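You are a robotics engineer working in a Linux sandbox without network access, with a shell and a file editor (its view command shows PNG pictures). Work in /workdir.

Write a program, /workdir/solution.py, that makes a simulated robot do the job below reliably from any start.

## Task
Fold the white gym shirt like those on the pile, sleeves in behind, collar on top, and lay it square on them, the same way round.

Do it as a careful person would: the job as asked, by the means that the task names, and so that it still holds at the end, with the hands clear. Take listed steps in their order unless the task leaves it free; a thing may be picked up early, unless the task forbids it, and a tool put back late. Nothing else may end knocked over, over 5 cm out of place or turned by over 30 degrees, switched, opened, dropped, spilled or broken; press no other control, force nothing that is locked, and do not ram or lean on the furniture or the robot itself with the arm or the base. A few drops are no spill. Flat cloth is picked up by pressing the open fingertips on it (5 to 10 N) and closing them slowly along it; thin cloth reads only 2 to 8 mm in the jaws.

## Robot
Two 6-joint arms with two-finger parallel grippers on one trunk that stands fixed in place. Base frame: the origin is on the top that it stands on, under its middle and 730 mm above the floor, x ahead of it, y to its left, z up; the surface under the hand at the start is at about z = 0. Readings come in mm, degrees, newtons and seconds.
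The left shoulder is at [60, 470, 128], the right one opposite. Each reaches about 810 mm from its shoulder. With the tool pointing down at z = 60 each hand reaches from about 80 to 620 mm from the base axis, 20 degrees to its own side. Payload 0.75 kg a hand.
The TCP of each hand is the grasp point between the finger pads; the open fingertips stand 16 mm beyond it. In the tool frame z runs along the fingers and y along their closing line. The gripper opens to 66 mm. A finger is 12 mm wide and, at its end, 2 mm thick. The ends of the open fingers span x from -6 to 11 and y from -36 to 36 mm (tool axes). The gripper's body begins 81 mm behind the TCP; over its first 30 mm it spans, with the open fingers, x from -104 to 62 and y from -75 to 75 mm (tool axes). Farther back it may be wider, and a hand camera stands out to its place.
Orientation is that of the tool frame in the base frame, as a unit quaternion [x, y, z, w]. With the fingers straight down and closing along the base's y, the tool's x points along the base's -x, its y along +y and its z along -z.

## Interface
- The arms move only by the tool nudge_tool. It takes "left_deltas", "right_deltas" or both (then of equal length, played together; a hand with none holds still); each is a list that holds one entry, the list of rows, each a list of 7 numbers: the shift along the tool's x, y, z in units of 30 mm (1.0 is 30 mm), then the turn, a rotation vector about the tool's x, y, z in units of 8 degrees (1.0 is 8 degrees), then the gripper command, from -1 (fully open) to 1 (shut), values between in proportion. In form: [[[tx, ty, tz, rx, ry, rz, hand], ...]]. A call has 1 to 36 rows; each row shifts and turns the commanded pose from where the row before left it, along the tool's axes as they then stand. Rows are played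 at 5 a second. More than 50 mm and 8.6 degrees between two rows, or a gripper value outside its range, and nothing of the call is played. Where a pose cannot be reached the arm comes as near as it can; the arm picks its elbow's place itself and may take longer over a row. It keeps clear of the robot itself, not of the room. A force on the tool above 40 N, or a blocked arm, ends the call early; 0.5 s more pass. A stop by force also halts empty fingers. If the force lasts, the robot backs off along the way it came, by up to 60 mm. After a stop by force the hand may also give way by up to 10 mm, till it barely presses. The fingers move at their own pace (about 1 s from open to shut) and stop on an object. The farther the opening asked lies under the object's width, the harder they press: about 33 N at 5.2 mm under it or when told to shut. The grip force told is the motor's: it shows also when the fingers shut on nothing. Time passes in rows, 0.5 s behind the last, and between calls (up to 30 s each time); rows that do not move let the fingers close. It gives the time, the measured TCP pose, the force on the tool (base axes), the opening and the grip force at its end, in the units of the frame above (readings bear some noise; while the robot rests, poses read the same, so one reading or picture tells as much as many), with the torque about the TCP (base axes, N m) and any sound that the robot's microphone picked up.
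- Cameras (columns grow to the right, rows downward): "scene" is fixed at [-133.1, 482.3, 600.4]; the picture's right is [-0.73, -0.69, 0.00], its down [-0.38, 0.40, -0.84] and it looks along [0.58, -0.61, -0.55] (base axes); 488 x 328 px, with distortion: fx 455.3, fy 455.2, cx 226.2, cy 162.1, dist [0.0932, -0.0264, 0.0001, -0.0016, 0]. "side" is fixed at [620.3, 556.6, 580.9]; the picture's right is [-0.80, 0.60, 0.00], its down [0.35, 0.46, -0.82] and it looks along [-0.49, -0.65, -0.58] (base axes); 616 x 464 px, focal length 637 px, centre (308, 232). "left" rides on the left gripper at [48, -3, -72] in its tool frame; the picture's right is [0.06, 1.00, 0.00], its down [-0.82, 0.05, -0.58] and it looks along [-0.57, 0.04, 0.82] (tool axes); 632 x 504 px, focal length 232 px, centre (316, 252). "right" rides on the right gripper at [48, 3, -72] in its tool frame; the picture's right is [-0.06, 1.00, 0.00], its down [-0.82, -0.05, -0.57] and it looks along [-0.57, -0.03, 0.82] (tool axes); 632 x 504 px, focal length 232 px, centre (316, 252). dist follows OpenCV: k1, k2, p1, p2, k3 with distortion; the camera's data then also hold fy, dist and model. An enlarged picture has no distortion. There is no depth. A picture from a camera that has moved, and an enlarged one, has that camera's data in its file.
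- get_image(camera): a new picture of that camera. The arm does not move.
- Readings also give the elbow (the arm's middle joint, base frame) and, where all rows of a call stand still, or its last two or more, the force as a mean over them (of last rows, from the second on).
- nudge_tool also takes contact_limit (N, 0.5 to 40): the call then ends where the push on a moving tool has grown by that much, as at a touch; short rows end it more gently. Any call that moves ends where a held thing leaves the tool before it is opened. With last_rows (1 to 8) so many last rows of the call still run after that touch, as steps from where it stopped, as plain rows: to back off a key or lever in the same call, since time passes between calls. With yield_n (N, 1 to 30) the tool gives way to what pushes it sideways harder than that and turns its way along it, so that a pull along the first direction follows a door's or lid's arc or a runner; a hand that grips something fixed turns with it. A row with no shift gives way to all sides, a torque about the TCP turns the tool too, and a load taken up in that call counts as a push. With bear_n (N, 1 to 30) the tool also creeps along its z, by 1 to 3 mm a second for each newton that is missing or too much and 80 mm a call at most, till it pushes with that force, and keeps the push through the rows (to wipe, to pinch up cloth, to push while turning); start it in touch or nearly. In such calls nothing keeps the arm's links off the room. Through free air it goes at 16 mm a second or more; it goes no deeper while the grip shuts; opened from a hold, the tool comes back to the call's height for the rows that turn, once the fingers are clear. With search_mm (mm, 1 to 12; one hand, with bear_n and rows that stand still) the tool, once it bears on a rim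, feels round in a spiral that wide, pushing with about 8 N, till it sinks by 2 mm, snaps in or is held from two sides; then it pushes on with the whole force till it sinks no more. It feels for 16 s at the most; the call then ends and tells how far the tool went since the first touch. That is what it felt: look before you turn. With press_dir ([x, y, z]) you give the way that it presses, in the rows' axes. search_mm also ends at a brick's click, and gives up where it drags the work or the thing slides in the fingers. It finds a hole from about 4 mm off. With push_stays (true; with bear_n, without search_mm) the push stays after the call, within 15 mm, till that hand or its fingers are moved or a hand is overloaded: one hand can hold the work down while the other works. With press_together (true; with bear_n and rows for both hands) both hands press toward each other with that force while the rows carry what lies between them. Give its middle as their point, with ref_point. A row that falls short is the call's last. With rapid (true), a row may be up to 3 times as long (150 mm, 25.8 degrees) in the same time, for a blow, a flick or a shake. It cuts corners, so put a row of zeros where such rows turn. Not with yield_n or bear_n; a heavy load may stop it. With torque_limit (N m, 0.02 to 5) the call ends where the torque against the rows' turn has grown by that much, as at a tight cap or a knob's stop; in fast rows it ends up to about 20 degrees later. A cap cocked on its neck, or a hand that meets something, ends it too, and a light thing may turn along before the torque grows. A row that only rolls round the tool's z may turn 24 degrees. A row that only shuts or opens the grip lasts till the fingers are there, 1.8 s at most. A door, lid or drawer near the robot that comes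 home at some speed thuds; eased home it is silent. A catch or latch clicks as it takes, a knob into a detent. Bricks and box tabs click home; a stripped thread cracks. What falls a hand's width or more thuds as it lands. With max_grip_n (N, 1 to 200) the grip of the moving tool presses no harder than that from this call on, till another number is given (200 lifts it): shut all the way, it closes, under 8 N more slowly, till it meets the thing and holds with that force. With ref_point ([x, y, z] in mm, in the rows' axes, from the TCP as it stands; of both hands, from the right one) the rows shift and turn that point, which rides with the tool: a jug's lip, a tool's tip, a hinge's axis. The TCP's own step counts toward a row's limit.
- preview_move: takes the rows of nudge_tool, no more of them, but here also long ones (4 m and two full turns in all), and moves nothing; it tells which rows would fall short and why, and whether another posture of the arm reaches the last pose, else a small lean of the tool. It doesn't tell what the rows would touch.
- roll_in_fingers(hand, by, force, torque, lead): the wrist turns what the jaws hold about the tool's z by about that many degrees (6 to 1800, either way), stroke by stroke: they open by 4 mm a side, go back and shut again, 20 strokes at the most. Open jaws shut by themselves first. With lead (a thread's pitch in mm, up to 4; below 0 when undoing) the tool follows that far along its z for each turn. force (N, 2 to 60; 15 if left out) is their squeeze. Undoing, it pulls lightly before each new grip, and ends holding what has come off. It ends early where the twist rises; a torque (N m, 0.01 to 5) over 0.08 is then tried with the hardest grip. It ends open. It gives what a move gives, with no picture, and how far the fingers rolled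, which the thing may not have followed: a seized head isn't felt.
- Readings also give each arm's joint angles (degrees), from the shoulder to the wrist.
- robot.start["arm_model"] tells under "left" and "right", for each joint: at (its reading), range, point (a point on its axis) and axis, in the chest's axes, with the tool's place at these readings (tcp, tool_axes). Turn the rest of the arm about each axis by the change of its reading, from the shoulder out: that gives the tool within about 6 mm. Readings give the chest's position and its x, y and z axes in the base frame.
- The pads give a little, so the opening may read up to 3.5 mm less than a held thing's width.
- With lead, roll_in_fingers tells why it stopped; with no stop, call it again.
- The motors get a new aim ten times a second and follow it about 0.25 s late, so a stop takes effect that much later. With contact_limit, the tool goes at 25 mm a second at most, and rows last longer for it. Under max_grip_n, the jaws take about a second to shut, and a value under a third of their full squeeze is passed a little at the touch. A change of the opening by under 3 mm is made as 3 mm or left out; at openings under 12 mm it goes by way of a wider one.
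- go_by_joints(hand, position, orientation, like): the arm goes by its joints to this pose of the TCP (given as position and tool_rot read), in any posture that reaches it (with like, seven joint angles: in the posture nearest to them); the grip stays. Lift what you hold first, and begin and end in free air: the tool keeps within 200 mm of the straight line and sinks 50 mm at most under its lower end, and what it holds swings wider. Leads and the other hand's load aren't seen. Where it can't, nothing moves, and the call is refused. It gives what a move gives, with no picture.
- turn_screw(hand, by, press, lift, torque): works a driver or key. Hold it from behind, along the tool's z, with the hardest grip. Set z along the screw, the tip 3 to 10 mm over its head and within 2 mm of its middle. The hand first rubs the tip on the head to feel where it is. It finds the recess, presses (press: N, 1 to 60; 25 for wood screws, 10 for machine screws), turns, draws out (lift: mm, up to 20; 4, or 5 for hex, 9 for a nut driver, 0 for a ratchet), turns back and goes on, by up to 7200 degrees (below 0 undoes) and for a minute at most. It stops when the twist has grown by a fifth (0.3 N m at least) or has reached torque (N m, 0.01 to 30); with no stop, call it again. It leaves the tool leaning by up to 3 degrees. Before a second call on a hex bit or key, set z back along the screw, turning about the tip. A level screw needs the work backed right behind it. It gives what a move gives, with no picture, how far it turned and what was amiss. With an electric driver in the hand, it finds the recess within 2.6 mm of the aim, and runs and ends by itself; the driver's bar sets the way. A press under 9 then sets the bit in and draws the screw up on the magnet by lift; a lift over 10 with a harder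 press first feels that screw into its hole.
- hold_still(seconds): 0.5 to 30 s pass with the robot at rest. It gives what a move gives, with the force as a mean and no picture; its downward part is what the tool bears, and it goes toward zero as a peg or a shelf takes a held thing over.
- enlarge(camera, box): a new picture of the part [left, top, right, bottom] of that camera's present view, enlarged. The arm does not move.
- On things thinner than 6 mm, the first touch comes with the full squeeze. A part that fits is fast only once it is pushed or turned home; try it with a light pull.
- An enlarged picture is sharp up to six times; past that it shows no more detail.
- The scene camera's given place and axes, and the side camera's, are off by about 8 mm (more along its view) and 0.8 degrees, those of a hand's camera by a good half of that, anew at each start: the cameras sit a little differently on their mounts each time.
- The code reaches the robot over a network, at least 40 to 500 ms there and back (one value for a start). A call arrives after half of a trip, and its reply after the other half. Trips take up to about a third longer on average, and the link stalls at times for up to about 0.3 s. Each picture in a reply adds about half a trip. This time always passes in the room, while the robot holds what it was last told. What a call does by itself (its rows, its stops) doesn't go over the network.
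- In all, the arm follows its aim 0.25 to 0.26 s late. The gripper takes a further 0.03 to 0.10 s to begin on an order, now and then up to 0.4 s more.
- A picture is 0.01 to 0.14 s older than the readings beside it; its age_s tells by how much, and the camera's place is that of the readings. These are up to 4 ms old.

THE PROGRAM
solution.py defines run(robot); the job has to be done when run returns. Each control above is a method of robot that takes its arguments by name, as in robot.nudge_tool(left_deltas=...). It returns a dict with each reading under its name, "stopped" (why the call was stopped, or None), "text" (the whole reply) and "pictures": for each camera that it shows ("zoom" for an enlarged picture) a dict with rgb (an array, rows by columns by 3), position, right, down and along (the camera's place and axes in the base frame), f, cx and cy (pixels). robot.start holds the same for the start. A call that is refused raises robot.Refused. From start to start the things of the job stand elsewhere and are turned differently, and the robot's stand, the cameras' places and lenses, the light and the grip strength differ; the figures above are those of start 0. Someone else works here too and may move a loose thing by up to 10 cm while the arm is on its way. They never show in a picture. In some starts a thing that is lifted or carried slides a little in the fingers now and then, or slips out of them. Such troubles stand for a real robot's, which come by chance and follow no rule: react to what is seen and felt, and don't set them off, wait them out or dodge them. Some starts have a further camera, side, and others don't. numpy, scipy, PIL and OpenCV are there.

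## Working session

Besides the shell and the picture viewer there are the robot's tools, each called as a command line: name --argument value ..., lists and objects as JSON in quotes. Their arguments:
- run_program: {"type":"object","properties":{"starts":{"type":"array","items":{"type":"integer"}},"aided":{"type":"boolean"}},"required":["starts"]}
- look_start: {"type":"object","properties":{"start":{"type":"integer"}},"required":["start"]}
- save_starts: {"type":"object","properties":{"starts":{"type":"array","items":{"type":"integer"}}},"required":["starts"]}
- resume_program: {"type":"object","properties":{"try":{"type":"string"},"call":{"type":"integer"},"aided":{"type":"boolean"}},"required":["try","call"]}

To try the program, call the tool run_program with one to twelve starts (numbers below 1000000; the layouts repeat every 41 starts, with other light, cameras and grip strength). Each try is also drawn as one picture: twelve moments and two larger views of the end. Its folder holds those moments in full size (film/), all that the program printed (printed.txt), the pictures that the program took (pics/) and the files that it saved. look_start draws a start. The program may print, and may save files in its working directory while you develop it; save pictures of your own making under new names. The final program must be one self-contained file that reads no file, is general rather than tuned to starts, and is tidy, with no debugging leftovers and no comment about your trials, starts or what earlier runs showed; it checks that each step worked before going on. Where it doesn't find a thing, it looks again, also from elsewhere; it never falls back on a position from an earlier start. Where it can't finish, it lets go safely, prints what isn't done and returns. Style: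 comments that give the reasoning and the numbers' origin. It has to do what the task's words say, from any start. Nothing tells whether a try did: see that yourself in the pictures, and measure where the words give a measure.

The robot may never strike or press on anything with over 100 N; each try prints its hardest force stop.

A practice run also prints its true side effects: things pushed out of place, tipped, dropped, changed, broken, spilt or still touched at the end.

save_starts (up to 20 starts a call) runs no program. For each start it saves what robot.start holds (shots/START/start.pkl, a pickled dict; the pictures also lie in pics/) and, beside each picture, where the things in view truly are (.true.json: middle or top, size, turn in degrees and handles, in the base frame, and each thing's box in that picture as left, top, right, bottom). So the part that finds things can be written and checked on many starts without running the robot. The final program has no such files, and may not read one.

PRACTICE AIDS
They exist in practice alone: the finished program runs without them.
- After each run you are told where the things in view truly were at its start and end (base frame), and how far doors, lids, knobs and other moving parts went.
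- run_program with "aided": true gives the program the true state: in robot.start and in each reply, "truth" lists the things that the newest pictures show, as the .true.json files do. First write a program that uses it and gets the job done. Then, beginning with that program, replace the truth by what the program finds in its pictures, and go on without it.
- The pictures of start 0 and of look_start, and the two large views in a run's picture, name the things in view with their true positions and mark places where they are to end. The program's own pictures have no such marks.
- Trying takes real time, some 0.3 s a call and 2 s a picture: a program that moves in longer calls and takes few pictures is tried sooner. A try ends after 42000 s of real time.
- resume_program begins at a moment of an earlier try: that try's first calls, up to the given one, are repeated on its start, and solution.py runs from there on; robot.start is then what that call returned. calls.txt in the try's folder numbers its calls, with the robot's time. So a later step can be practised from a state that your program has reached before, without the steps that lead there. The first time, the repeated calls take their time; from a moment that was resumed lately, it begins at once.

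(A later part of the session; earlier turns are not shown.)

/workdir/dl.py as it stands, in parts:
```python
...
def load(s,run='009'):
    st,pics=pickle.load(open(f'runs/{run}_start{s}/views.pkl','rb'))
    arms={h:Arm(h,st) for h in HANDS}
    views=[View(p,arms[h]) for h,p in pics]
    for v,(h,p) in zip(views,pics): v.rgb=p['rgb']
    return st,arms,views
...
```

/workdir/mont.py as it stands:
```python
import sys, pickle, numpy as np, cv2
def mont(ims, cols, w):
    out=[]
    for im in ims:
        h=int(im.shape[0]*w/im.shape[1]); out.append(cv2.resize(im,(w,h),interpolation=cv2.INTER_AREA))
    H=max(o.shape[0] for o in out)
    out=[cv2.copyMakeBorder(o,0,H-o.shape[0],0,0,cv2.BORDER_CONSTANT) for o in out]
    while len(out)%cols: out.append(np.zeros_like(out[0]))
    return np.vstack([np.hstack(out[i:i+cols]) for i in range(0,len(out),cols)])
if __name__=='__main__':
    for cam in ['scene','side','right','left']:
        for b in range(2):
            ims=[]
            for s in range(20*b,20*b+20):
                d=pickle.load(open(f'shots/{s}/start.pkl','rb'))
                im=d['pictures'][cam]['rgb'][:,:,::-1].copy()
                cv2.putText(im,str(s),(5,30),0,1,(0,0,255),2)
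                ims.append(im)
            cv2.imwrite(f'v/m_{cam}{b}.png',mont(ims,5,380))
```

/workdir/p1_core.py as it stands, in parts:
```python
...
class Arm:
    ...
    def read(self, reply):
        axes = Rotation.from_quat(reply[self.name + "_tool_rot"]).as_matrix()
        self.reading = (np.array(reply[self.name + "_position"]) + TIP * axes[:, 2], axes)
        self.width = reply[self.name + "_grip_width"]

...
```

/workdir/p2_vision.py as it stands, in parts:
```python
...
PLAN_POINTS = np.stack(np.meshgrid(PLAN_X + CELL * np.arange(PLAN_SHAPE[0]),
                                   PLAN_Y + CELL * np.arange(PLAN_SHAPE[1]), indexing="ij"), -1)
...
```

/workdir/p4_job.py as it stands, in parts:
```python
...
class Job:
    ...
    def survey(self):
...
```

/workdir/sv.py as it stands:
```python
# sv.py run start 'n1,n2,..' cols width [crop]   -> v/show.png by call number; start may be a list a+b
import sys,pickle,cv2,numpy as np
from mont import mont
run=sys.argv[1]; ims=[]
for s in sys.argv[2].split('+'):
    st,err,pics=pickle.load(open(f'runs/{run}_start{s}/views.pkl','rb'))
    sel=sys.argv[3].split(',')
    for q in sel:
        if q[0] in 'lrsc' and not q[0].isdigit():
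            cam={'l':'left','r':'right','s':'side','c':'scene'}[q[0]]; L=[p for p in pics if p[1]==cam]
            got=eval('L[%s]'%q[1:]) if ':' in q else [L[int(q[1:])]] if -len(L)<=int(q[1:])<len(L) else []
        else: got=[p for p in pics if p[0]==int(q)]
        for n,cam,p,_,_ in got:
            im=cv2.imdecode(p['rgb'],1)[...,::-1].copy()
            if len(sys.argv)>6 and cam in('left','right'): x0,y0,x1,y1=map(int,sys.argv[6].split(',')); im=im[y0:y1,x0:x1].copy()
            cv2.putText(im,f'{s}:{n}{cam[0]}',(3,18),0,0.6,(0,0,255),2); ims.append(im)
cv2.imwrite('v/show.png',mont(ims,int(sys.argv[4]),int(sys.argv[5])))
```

View /workdir/v/show.png

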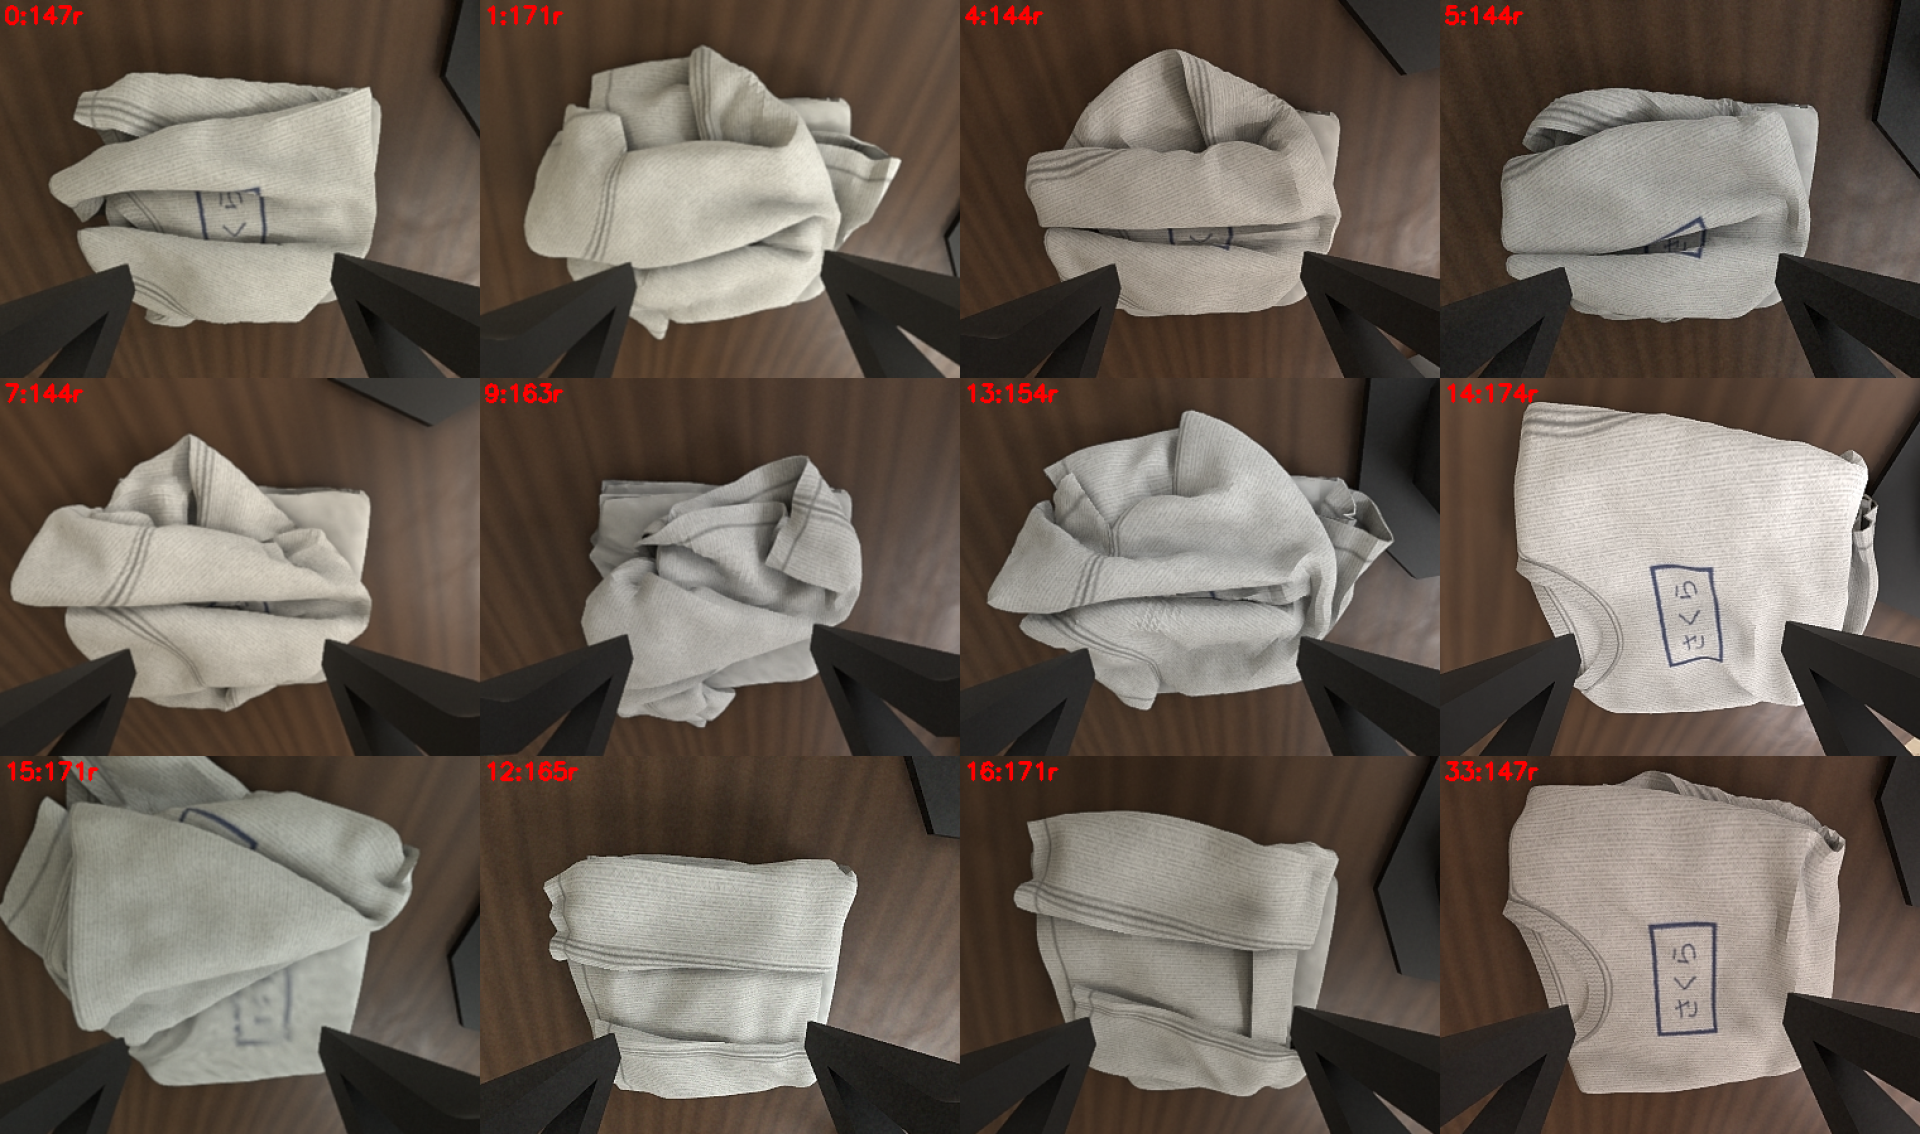

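```bash
cd /workdir && python3 sv.py 012 0+4+33+12 'c-6,c-5,c-4,c-3,c-2,c-1' 6 320; cp v/show.png v/a.png; grep -n -A42 "PINCH 0 42" runs/012_start16/log.txt | tail -1; grep -A60 "^slide" runs/012_start16/log.txt | tail -48 | cut -c1-170
```

```text
159-  #79 nudge_tool rows=10 {} t=133.2 (+6.1) wall=2675
  #76 nudge_tool rows=12 {} t=127.1 (+3.4) wall=2654
      l tip [271.4 147.9 237.8] err [ -0.1  -6.6 -12.1] rot [1.4 1.  0. ] F [ 3.1 -5.3  3.1] w 65.9
      r tip [ 273.2 -160.   243.5] err [ 2.8  0.6 -6.6] rot [-1.1 -0.   0.2] F [3.3 3.7 1.2] w 65.5
  #77 pic left
  #78 pic right [[585, 31, 11], [579, -54, 19], [257, 56, 17], [247, -7, 17]] [165.0, 2.0, 2.0] 25.0
measure [604.   -8.  180.    2.    6.3  94.7  86.8 104.1  97.2] -> [603.1 -15.5 177.8   5.7   7.9  97.4  83.1 104.3  91.7] borne 0.97
fold left [576.3  71.7   2. ] [203.3  85.8  26. ] yaw -60 lean 28 roll 25 slack 16 head 39 gap 51
fold right [570.2 -91.    2. ] [197.1 -76.9  26. ] yaw 75 lean 28 roll 25 slack 13 head 45 gap 51
  #79 nudge_tool rows=10 {} t=133.2 (+6.1) wall=2675
      r tip [ 579.1 -130.7   69.4] err [-4.1 -3.6  6.1] rot [ 0.3  0.7 -0.2] F [-8.5 -3.8 -1.4] w 45.6
      l tip [579.4 111.9  72.2] err [-3.   2.6  8.7] rot [-0.4  0.4 -0.2] F [-8.7  4.6 -0.2] w 46.0
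  #80 pic right [[585, 31, 11], [579, -54, 19], [257, 56, 17], [247, -7, 17]] [165.0, 2.0, 2.0] 25.0
  #81 pic left
   hover right [-9.8 -2.5] 0.80 goal [592.1 -97.8   6. ]
   hover left [  1.  -12.2] 0.74 goal [596.7  82.4   6. ]
  #82 nudge_tool rows=3 {} t=136.4 (+3.2) wall=2695
      r tip [ 593.4 -102.9   14.2] err [ 2.7 -0.7 -0.6] rot [ 0.4 -0.2  0.1] F [-9.7 -4.7  0.6] w 45.6
      l tip [597.5  87.4  14.3] err [ 3.   0.8 -0.6] rot [-0.5  0.1 -0.1] F [-9.4  5.6  0.6] w 46.0
  #83 nudge_tool rows=5 {'bear_n': 7.0} t=138.4 (+2.0) wall=2778
      r tip [597.2 -94.4   5.5] err [ 3.8  8.4 -8.8] rot [ 0.2 -0.4 -0. ] F [-9.7 -5.7  3.6] w 45.6
      l tip [602.5  80.3   5. ] err [ 5.  -7.2 -9.3] rot [-0.3 -0.4 -0. ] F [-9.7  6.4  3.2] w 46.0
  #84 pic right [[586, 26, 11], [579, -51, 19], [257, 56, 17], [247, -7, 17]] [165.0, 3.0, 2.0] 26.0
  #85 pic left
  #86 nudge_tool rows=6 {'bear_n': 7.0} t=142.3 (+3.9) wall=2928
      r tip [582.1 -86.5   4.9] err [ 6.9  0.9 -0.5] rot [ 0.6 -0.8 -0.6] F [8.9 2.1 8.5] w 1.2
      l tip [591.8  72.4   4.3] err [ 9.6  2.5 -0.7] rot [-0.5 -1.   0.9] F [13.1 -5.4  8. ] w 0.0
  #87 pic right [[590, 27, 11], [584, -50, 18], [260, 55, 17], [248, -7, 17]] [166.0, 5.0, 2.0] 26.0
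  #88 pic left
PINCH 0 46 {'right': 1.2, 'left': 0.0}
  #89 nudge_tool rows=2 {} t=145.3 (+3.0) wall=3030
      r tip [568.5 -96.7   5.7] err [ -8.5   4.  -25.4] rot [-1.2  2.2  0.6] F [ 9.2  5.9 -1. ] w 1.2
      l tip [574.9  81.1   4.1] err [ -9.7  -3.9 -26.1] rot [ 1.3  2.1 -0.4] F [10.4 -7.5 -1.4] w 0.0
  #90 nudge_tool rows=3 {} t=147.3 (+2.0) wall=3080
      r tip [ 584.4 -130.6   58.4] err [-3.4 -2.  -5. ] rot [-0.4  0.9  0.1] F [ 7.1  3.7 -1. ] w 55.8
      l tip [584.6 112.3  57.8] err [-2.3  0.6 -5.6] rot [ 0.4  0.4 -0.2] F [ 3.9 -1.8 -1.6] w 56.2
  #91 pic right [[590, 29, 11], [583, -59, 17], [260, 55, 17], [248, -7, 17]] [166.0, 5.0, 2.0] 26.0
  #92 pic left
   hover right [-11.9  -7.9] 0.95 goal [596.9 -99.3   6. ]
   hover left [  5.  -11.5] 0.86 goal [601.1  84.7   6. ]
  #93 nudge_tool rows=3 {} t=150.6 (+3.3) wall=3091
      r tip [ 600.4 -105.7   39.9] err [ 4.6 -2.  25.1] rot [ 0.7 -1.8 -0.1] F [-10.4  -5.8  -0.4] w 55.8
      l tip [600.7  91.2  42.8] err [ 1.9  2.3 27.9] rot [-0.9 -1.2 -0.2] F [-9.5  7.2 -0.1] w 56.2
  #94 nudge_tool rows=5 {'bear_n': 7.0} t=152.8 (+2.2) wall=3097
      r tip [604.  -97.   27.7] err [  3.6   8.6 -12.3] rot [ 0.1 -0.2 -0.1] F [-10.6  -6.3  -0.2] w 55.8
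      l tip [604.8  83.9  28.8] err [  4.1  -7.3 -14.1] rot [-0.1  0.1 -0. ] F [-11.3   6.4   0.3] w 56.2
  #95 nudge_tool rows=5 {'bear_n': 7.0} t=154.8 (+2.0) wall=3128
      r tip [606.3 -89.2  13.9] err [  2.4   7.7 -13.8] rot [0. 0. 0.] F [-10.6  -6.5   0.2] w 55.8
      l tip [608.7  77.8  15.4] err [  3.9  -6.2 -13.3] rot [ 0.2 -0.2 -0. ] F [-8.7  6.7  0.3] w 56.2
```

View /workdir/v/a.png

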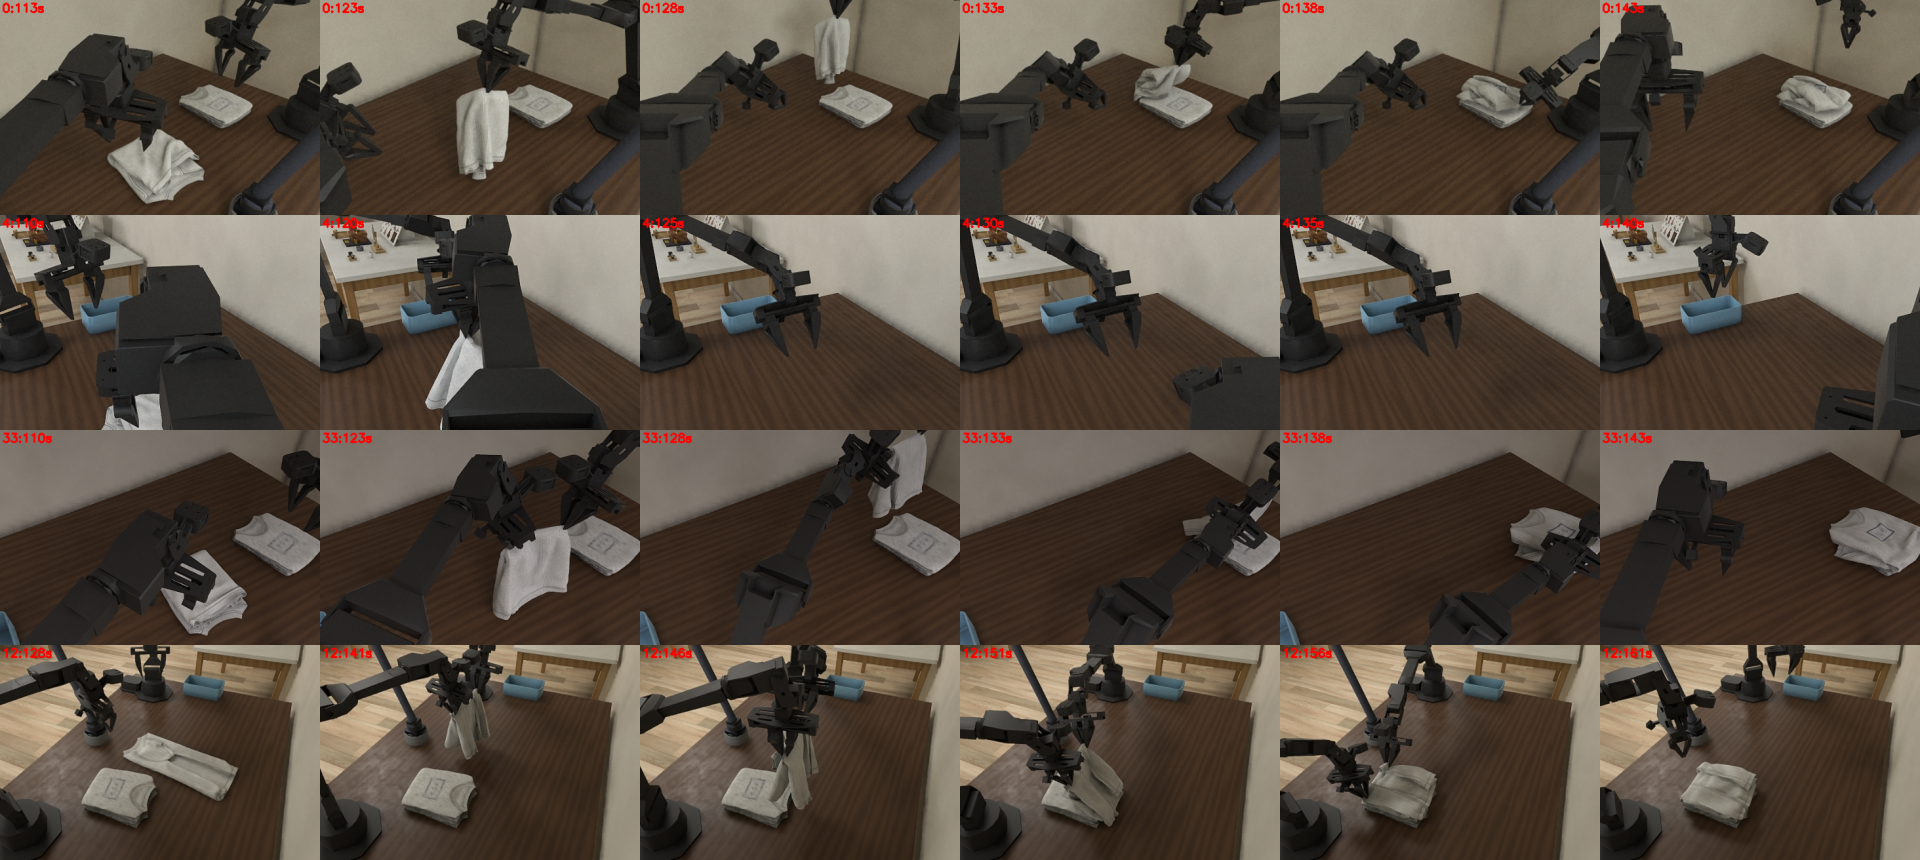

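```bash
cd /workdir && python3 sv.py 012 16 '80,84,87,81,85,88' 6 320 166,130,466,400; cp v/show.png v/a.png; python3 sv.py 012 15 '80,84,87,81,85,88' 6 320 166,130,466,400; cp v/show.png v/b.png; python3 sv.py 012 12 '80,84,87,81,85,88' 6 320 166,130,466,400; python3 -c "
import cv2,numpy as np
cv2.imwrite('v/a.png',np.vstack([cv2.imread(f'v/{n}.png') for n in ('a','b','show')]))"
for s in 0 4 5 7 15 33; do grep -B3 "^measure" runs/012_start$s/log.txt | grep pic | tail -2 | cut -c1-12 | tr '\n' ' '; echo; done
```

```text
  #111 pic l   #112 pic r 
  #108 pic l   #109 pic r 
  #108 pic l   #109 pic r 
  #108 pic l   #109 pic r 
  #98 pic le   #99 pic ri 
  #108 pic l   #109 pic r 
```

View /workdir/v/a.png

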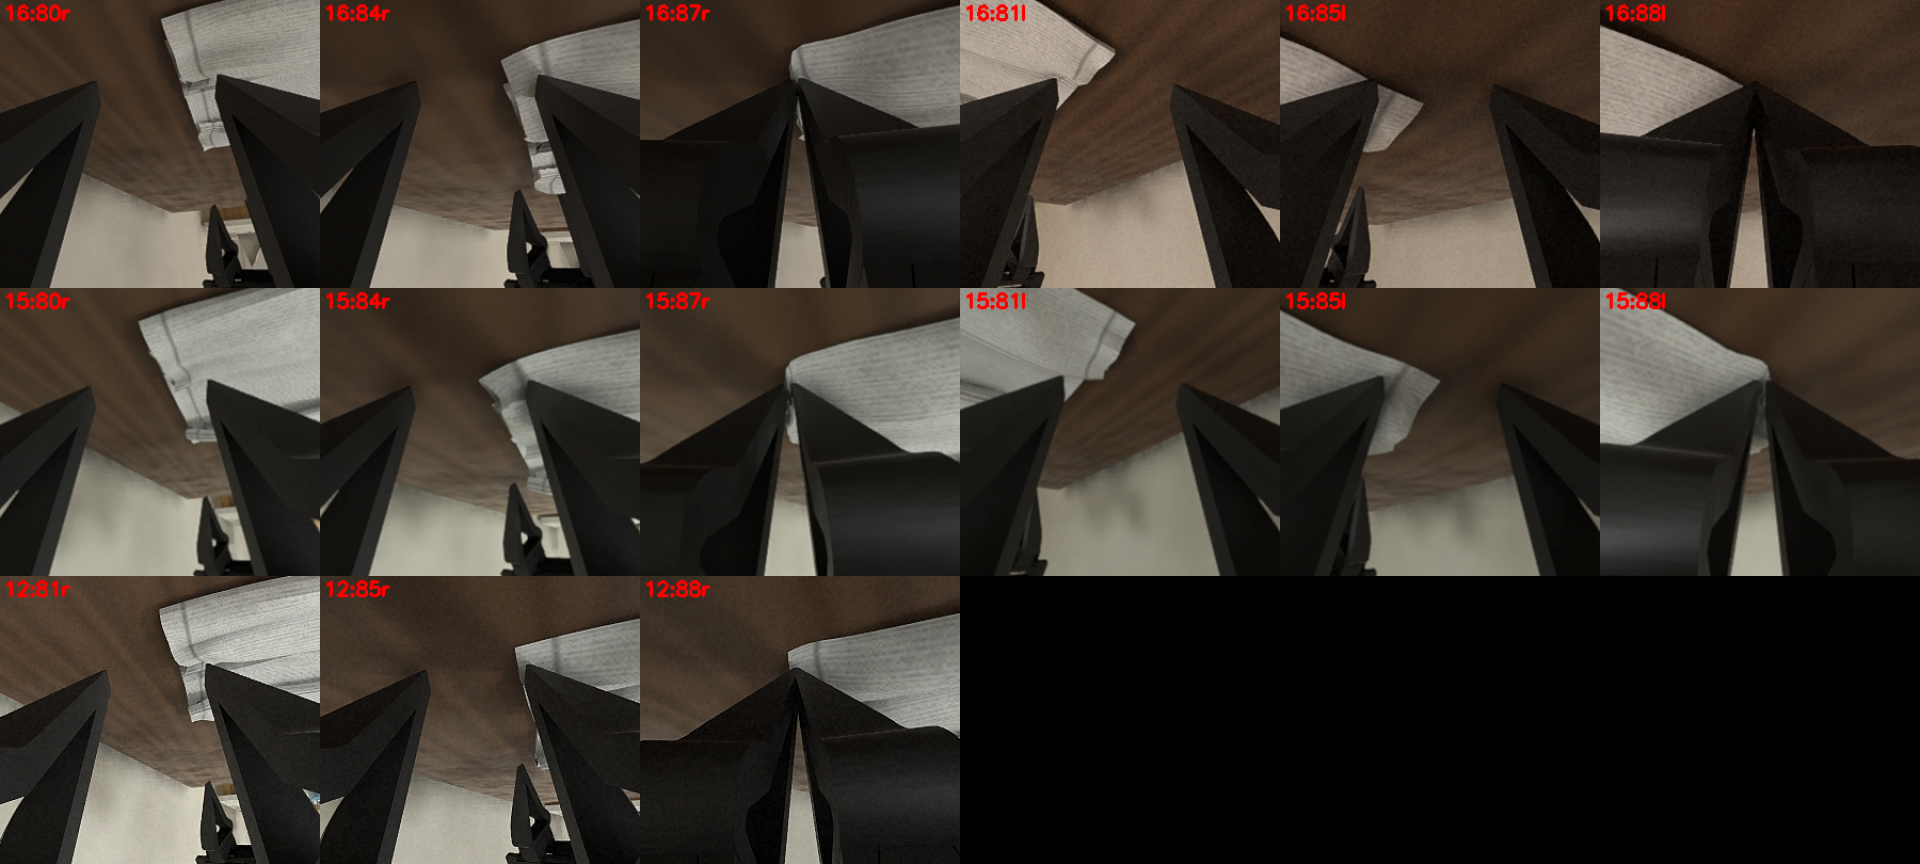

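```bash
cd /workdir && python3 sv.py 012 4+5+7+33 '109' 4 480 150,40,480,290; cp v/show.png v/a.png; python3 sv.py 012 15 '99,98' 4 480 150,40,480,290; cp v/show.png v/b.png;  python3 sv.py 012 0+5 'l-4,l-3,l-2,l-1' 4 480 130,30,530,330; python3 -c "
import cv2,numpy as np
cv2.imwrite('v/a.png',np.vstack([cv2.imread(f'v/{n}.png') for n in ('a','b','show')]))"
```

```text
(no output)
```

View /workdir/v/a.png

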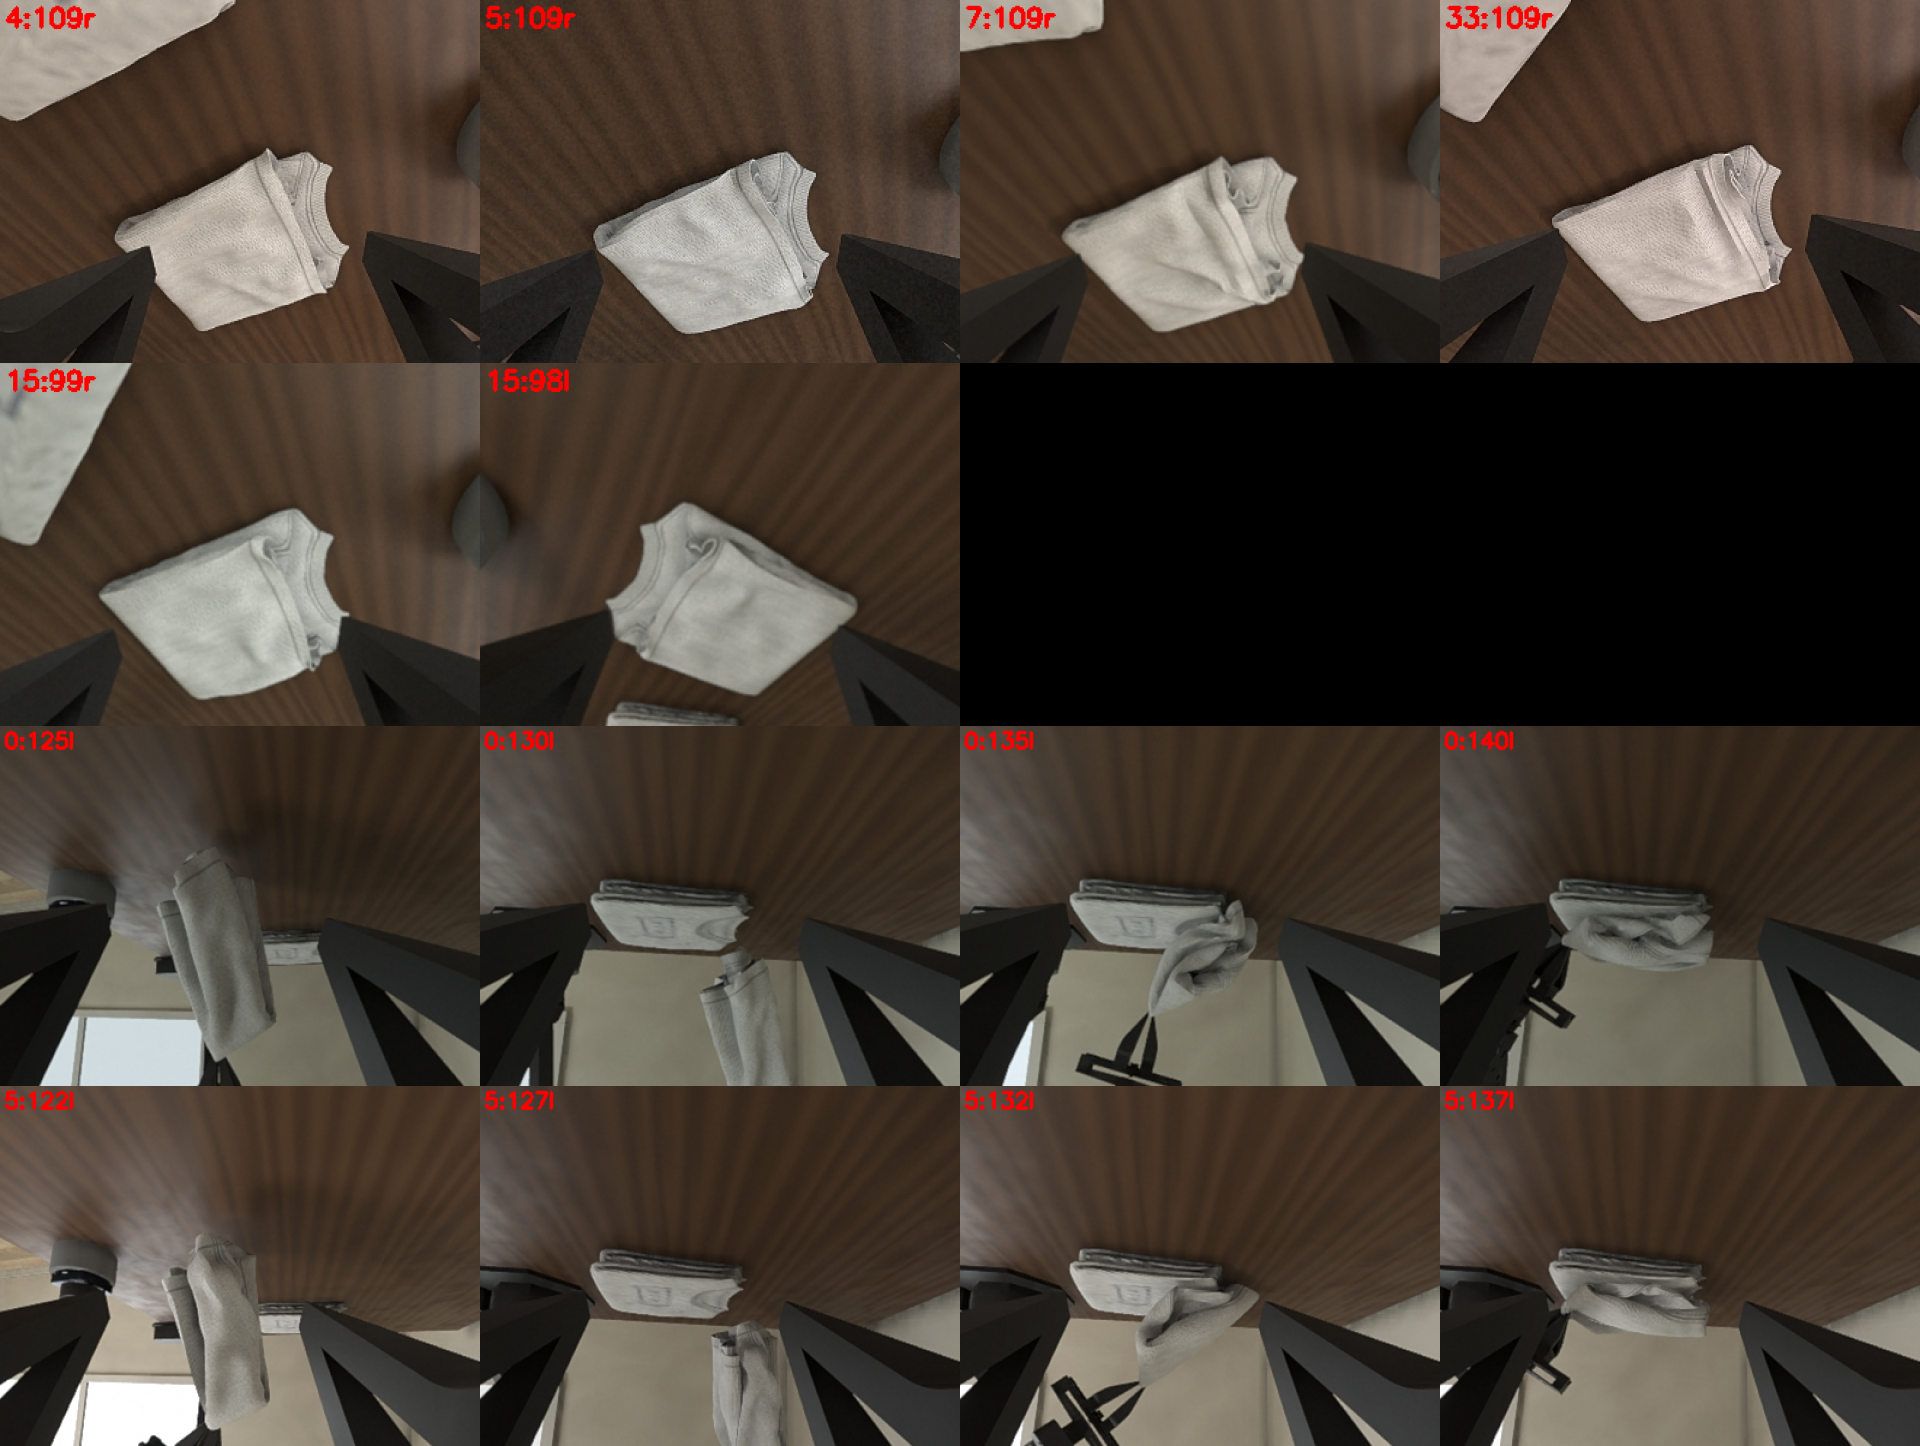

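```bash
cd /workdir
python3 sv.py 012 0+14+15+33 '24,25' 4 480 100,10,540,340; python3 - <<'E'
import pickle,numpy as np
exec(''.join(open('/workdir/'+f).read() for f in ('p1_core.py','p2_vision.py')))
SV=pickle.load(open('/workdir/v/survey.pkl','rb'))
for n,v in SV.items():
    top=v[5]; print(n,v[2].round(), 'far', [PLAN_POINTS[:,j][top[:,j]][:,0].max() for j in (70,100,140,180)], 'right', PLAN_POINTS[100][top[100]][:,1].min())
E
```

```text
34 [ 212. -170.   22.] far [np.float64(800.0), np.float64(800.0), np.float64(800.0), np.float64(800.0)] right -600.0
32 [ 172. -196.  -28.] far [np.float64(760.0), np.float64(760.0), np.float64(756.0), np.float64(756.0)] right -600.0
17 [ 143. -262.   -7.] far [np.float64(752.0), np.float64(752.0), np.float64(752.0), np.float64(756.0)] right -600.0
10 [ 244. -241.  -18.] far [np.float64(808.0), np.float64(808.0), np.float64(808.0), np.float64(804.0)] right -592.0
12 [ 268. -233.    9.] far [np.float64(756.0), np.float64(756.0), np.float64(756.0), np.float64(756.0)] right -592.0
14 [ 244. -242.   23.] far [np.float64(796.0), np.float64(796.0), np.float64(796.0), np.float64(800.0)] right -616.0
36 [ 214. -237.   28.] far [np.float64(804.0), np.float64(804.0), np.float64(804.0), np.float64(804.0)] right -616.0
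24 [ 431. -309.  -12.] far [np.float64(800.0), np.float64(800.0), np.float64(804.0), np.float64(804.0)] right -616.0
26 [ 391. -355.   -9.] far [np.float64(792.0), np.float64(792.0), np.float64(792.0), np.float64(792.0)] right -620.0
1 [ 404. -403.   15.] far [np.float64(752.0), np.float64(752.0), np.float64(748.0), np.float64(748.0)] right -648.0
3 [ 320. -446.   -8.] far [np.float64(744.0), np.float64(748.0), np.float64(748.0), np.float64(748.0)] right -652.0
29 [ 400. -398.   28.] far [np.float64(796.0), np.float64(796.0), np.float64(800.0), np.float64(800.0)] right -616.0
```

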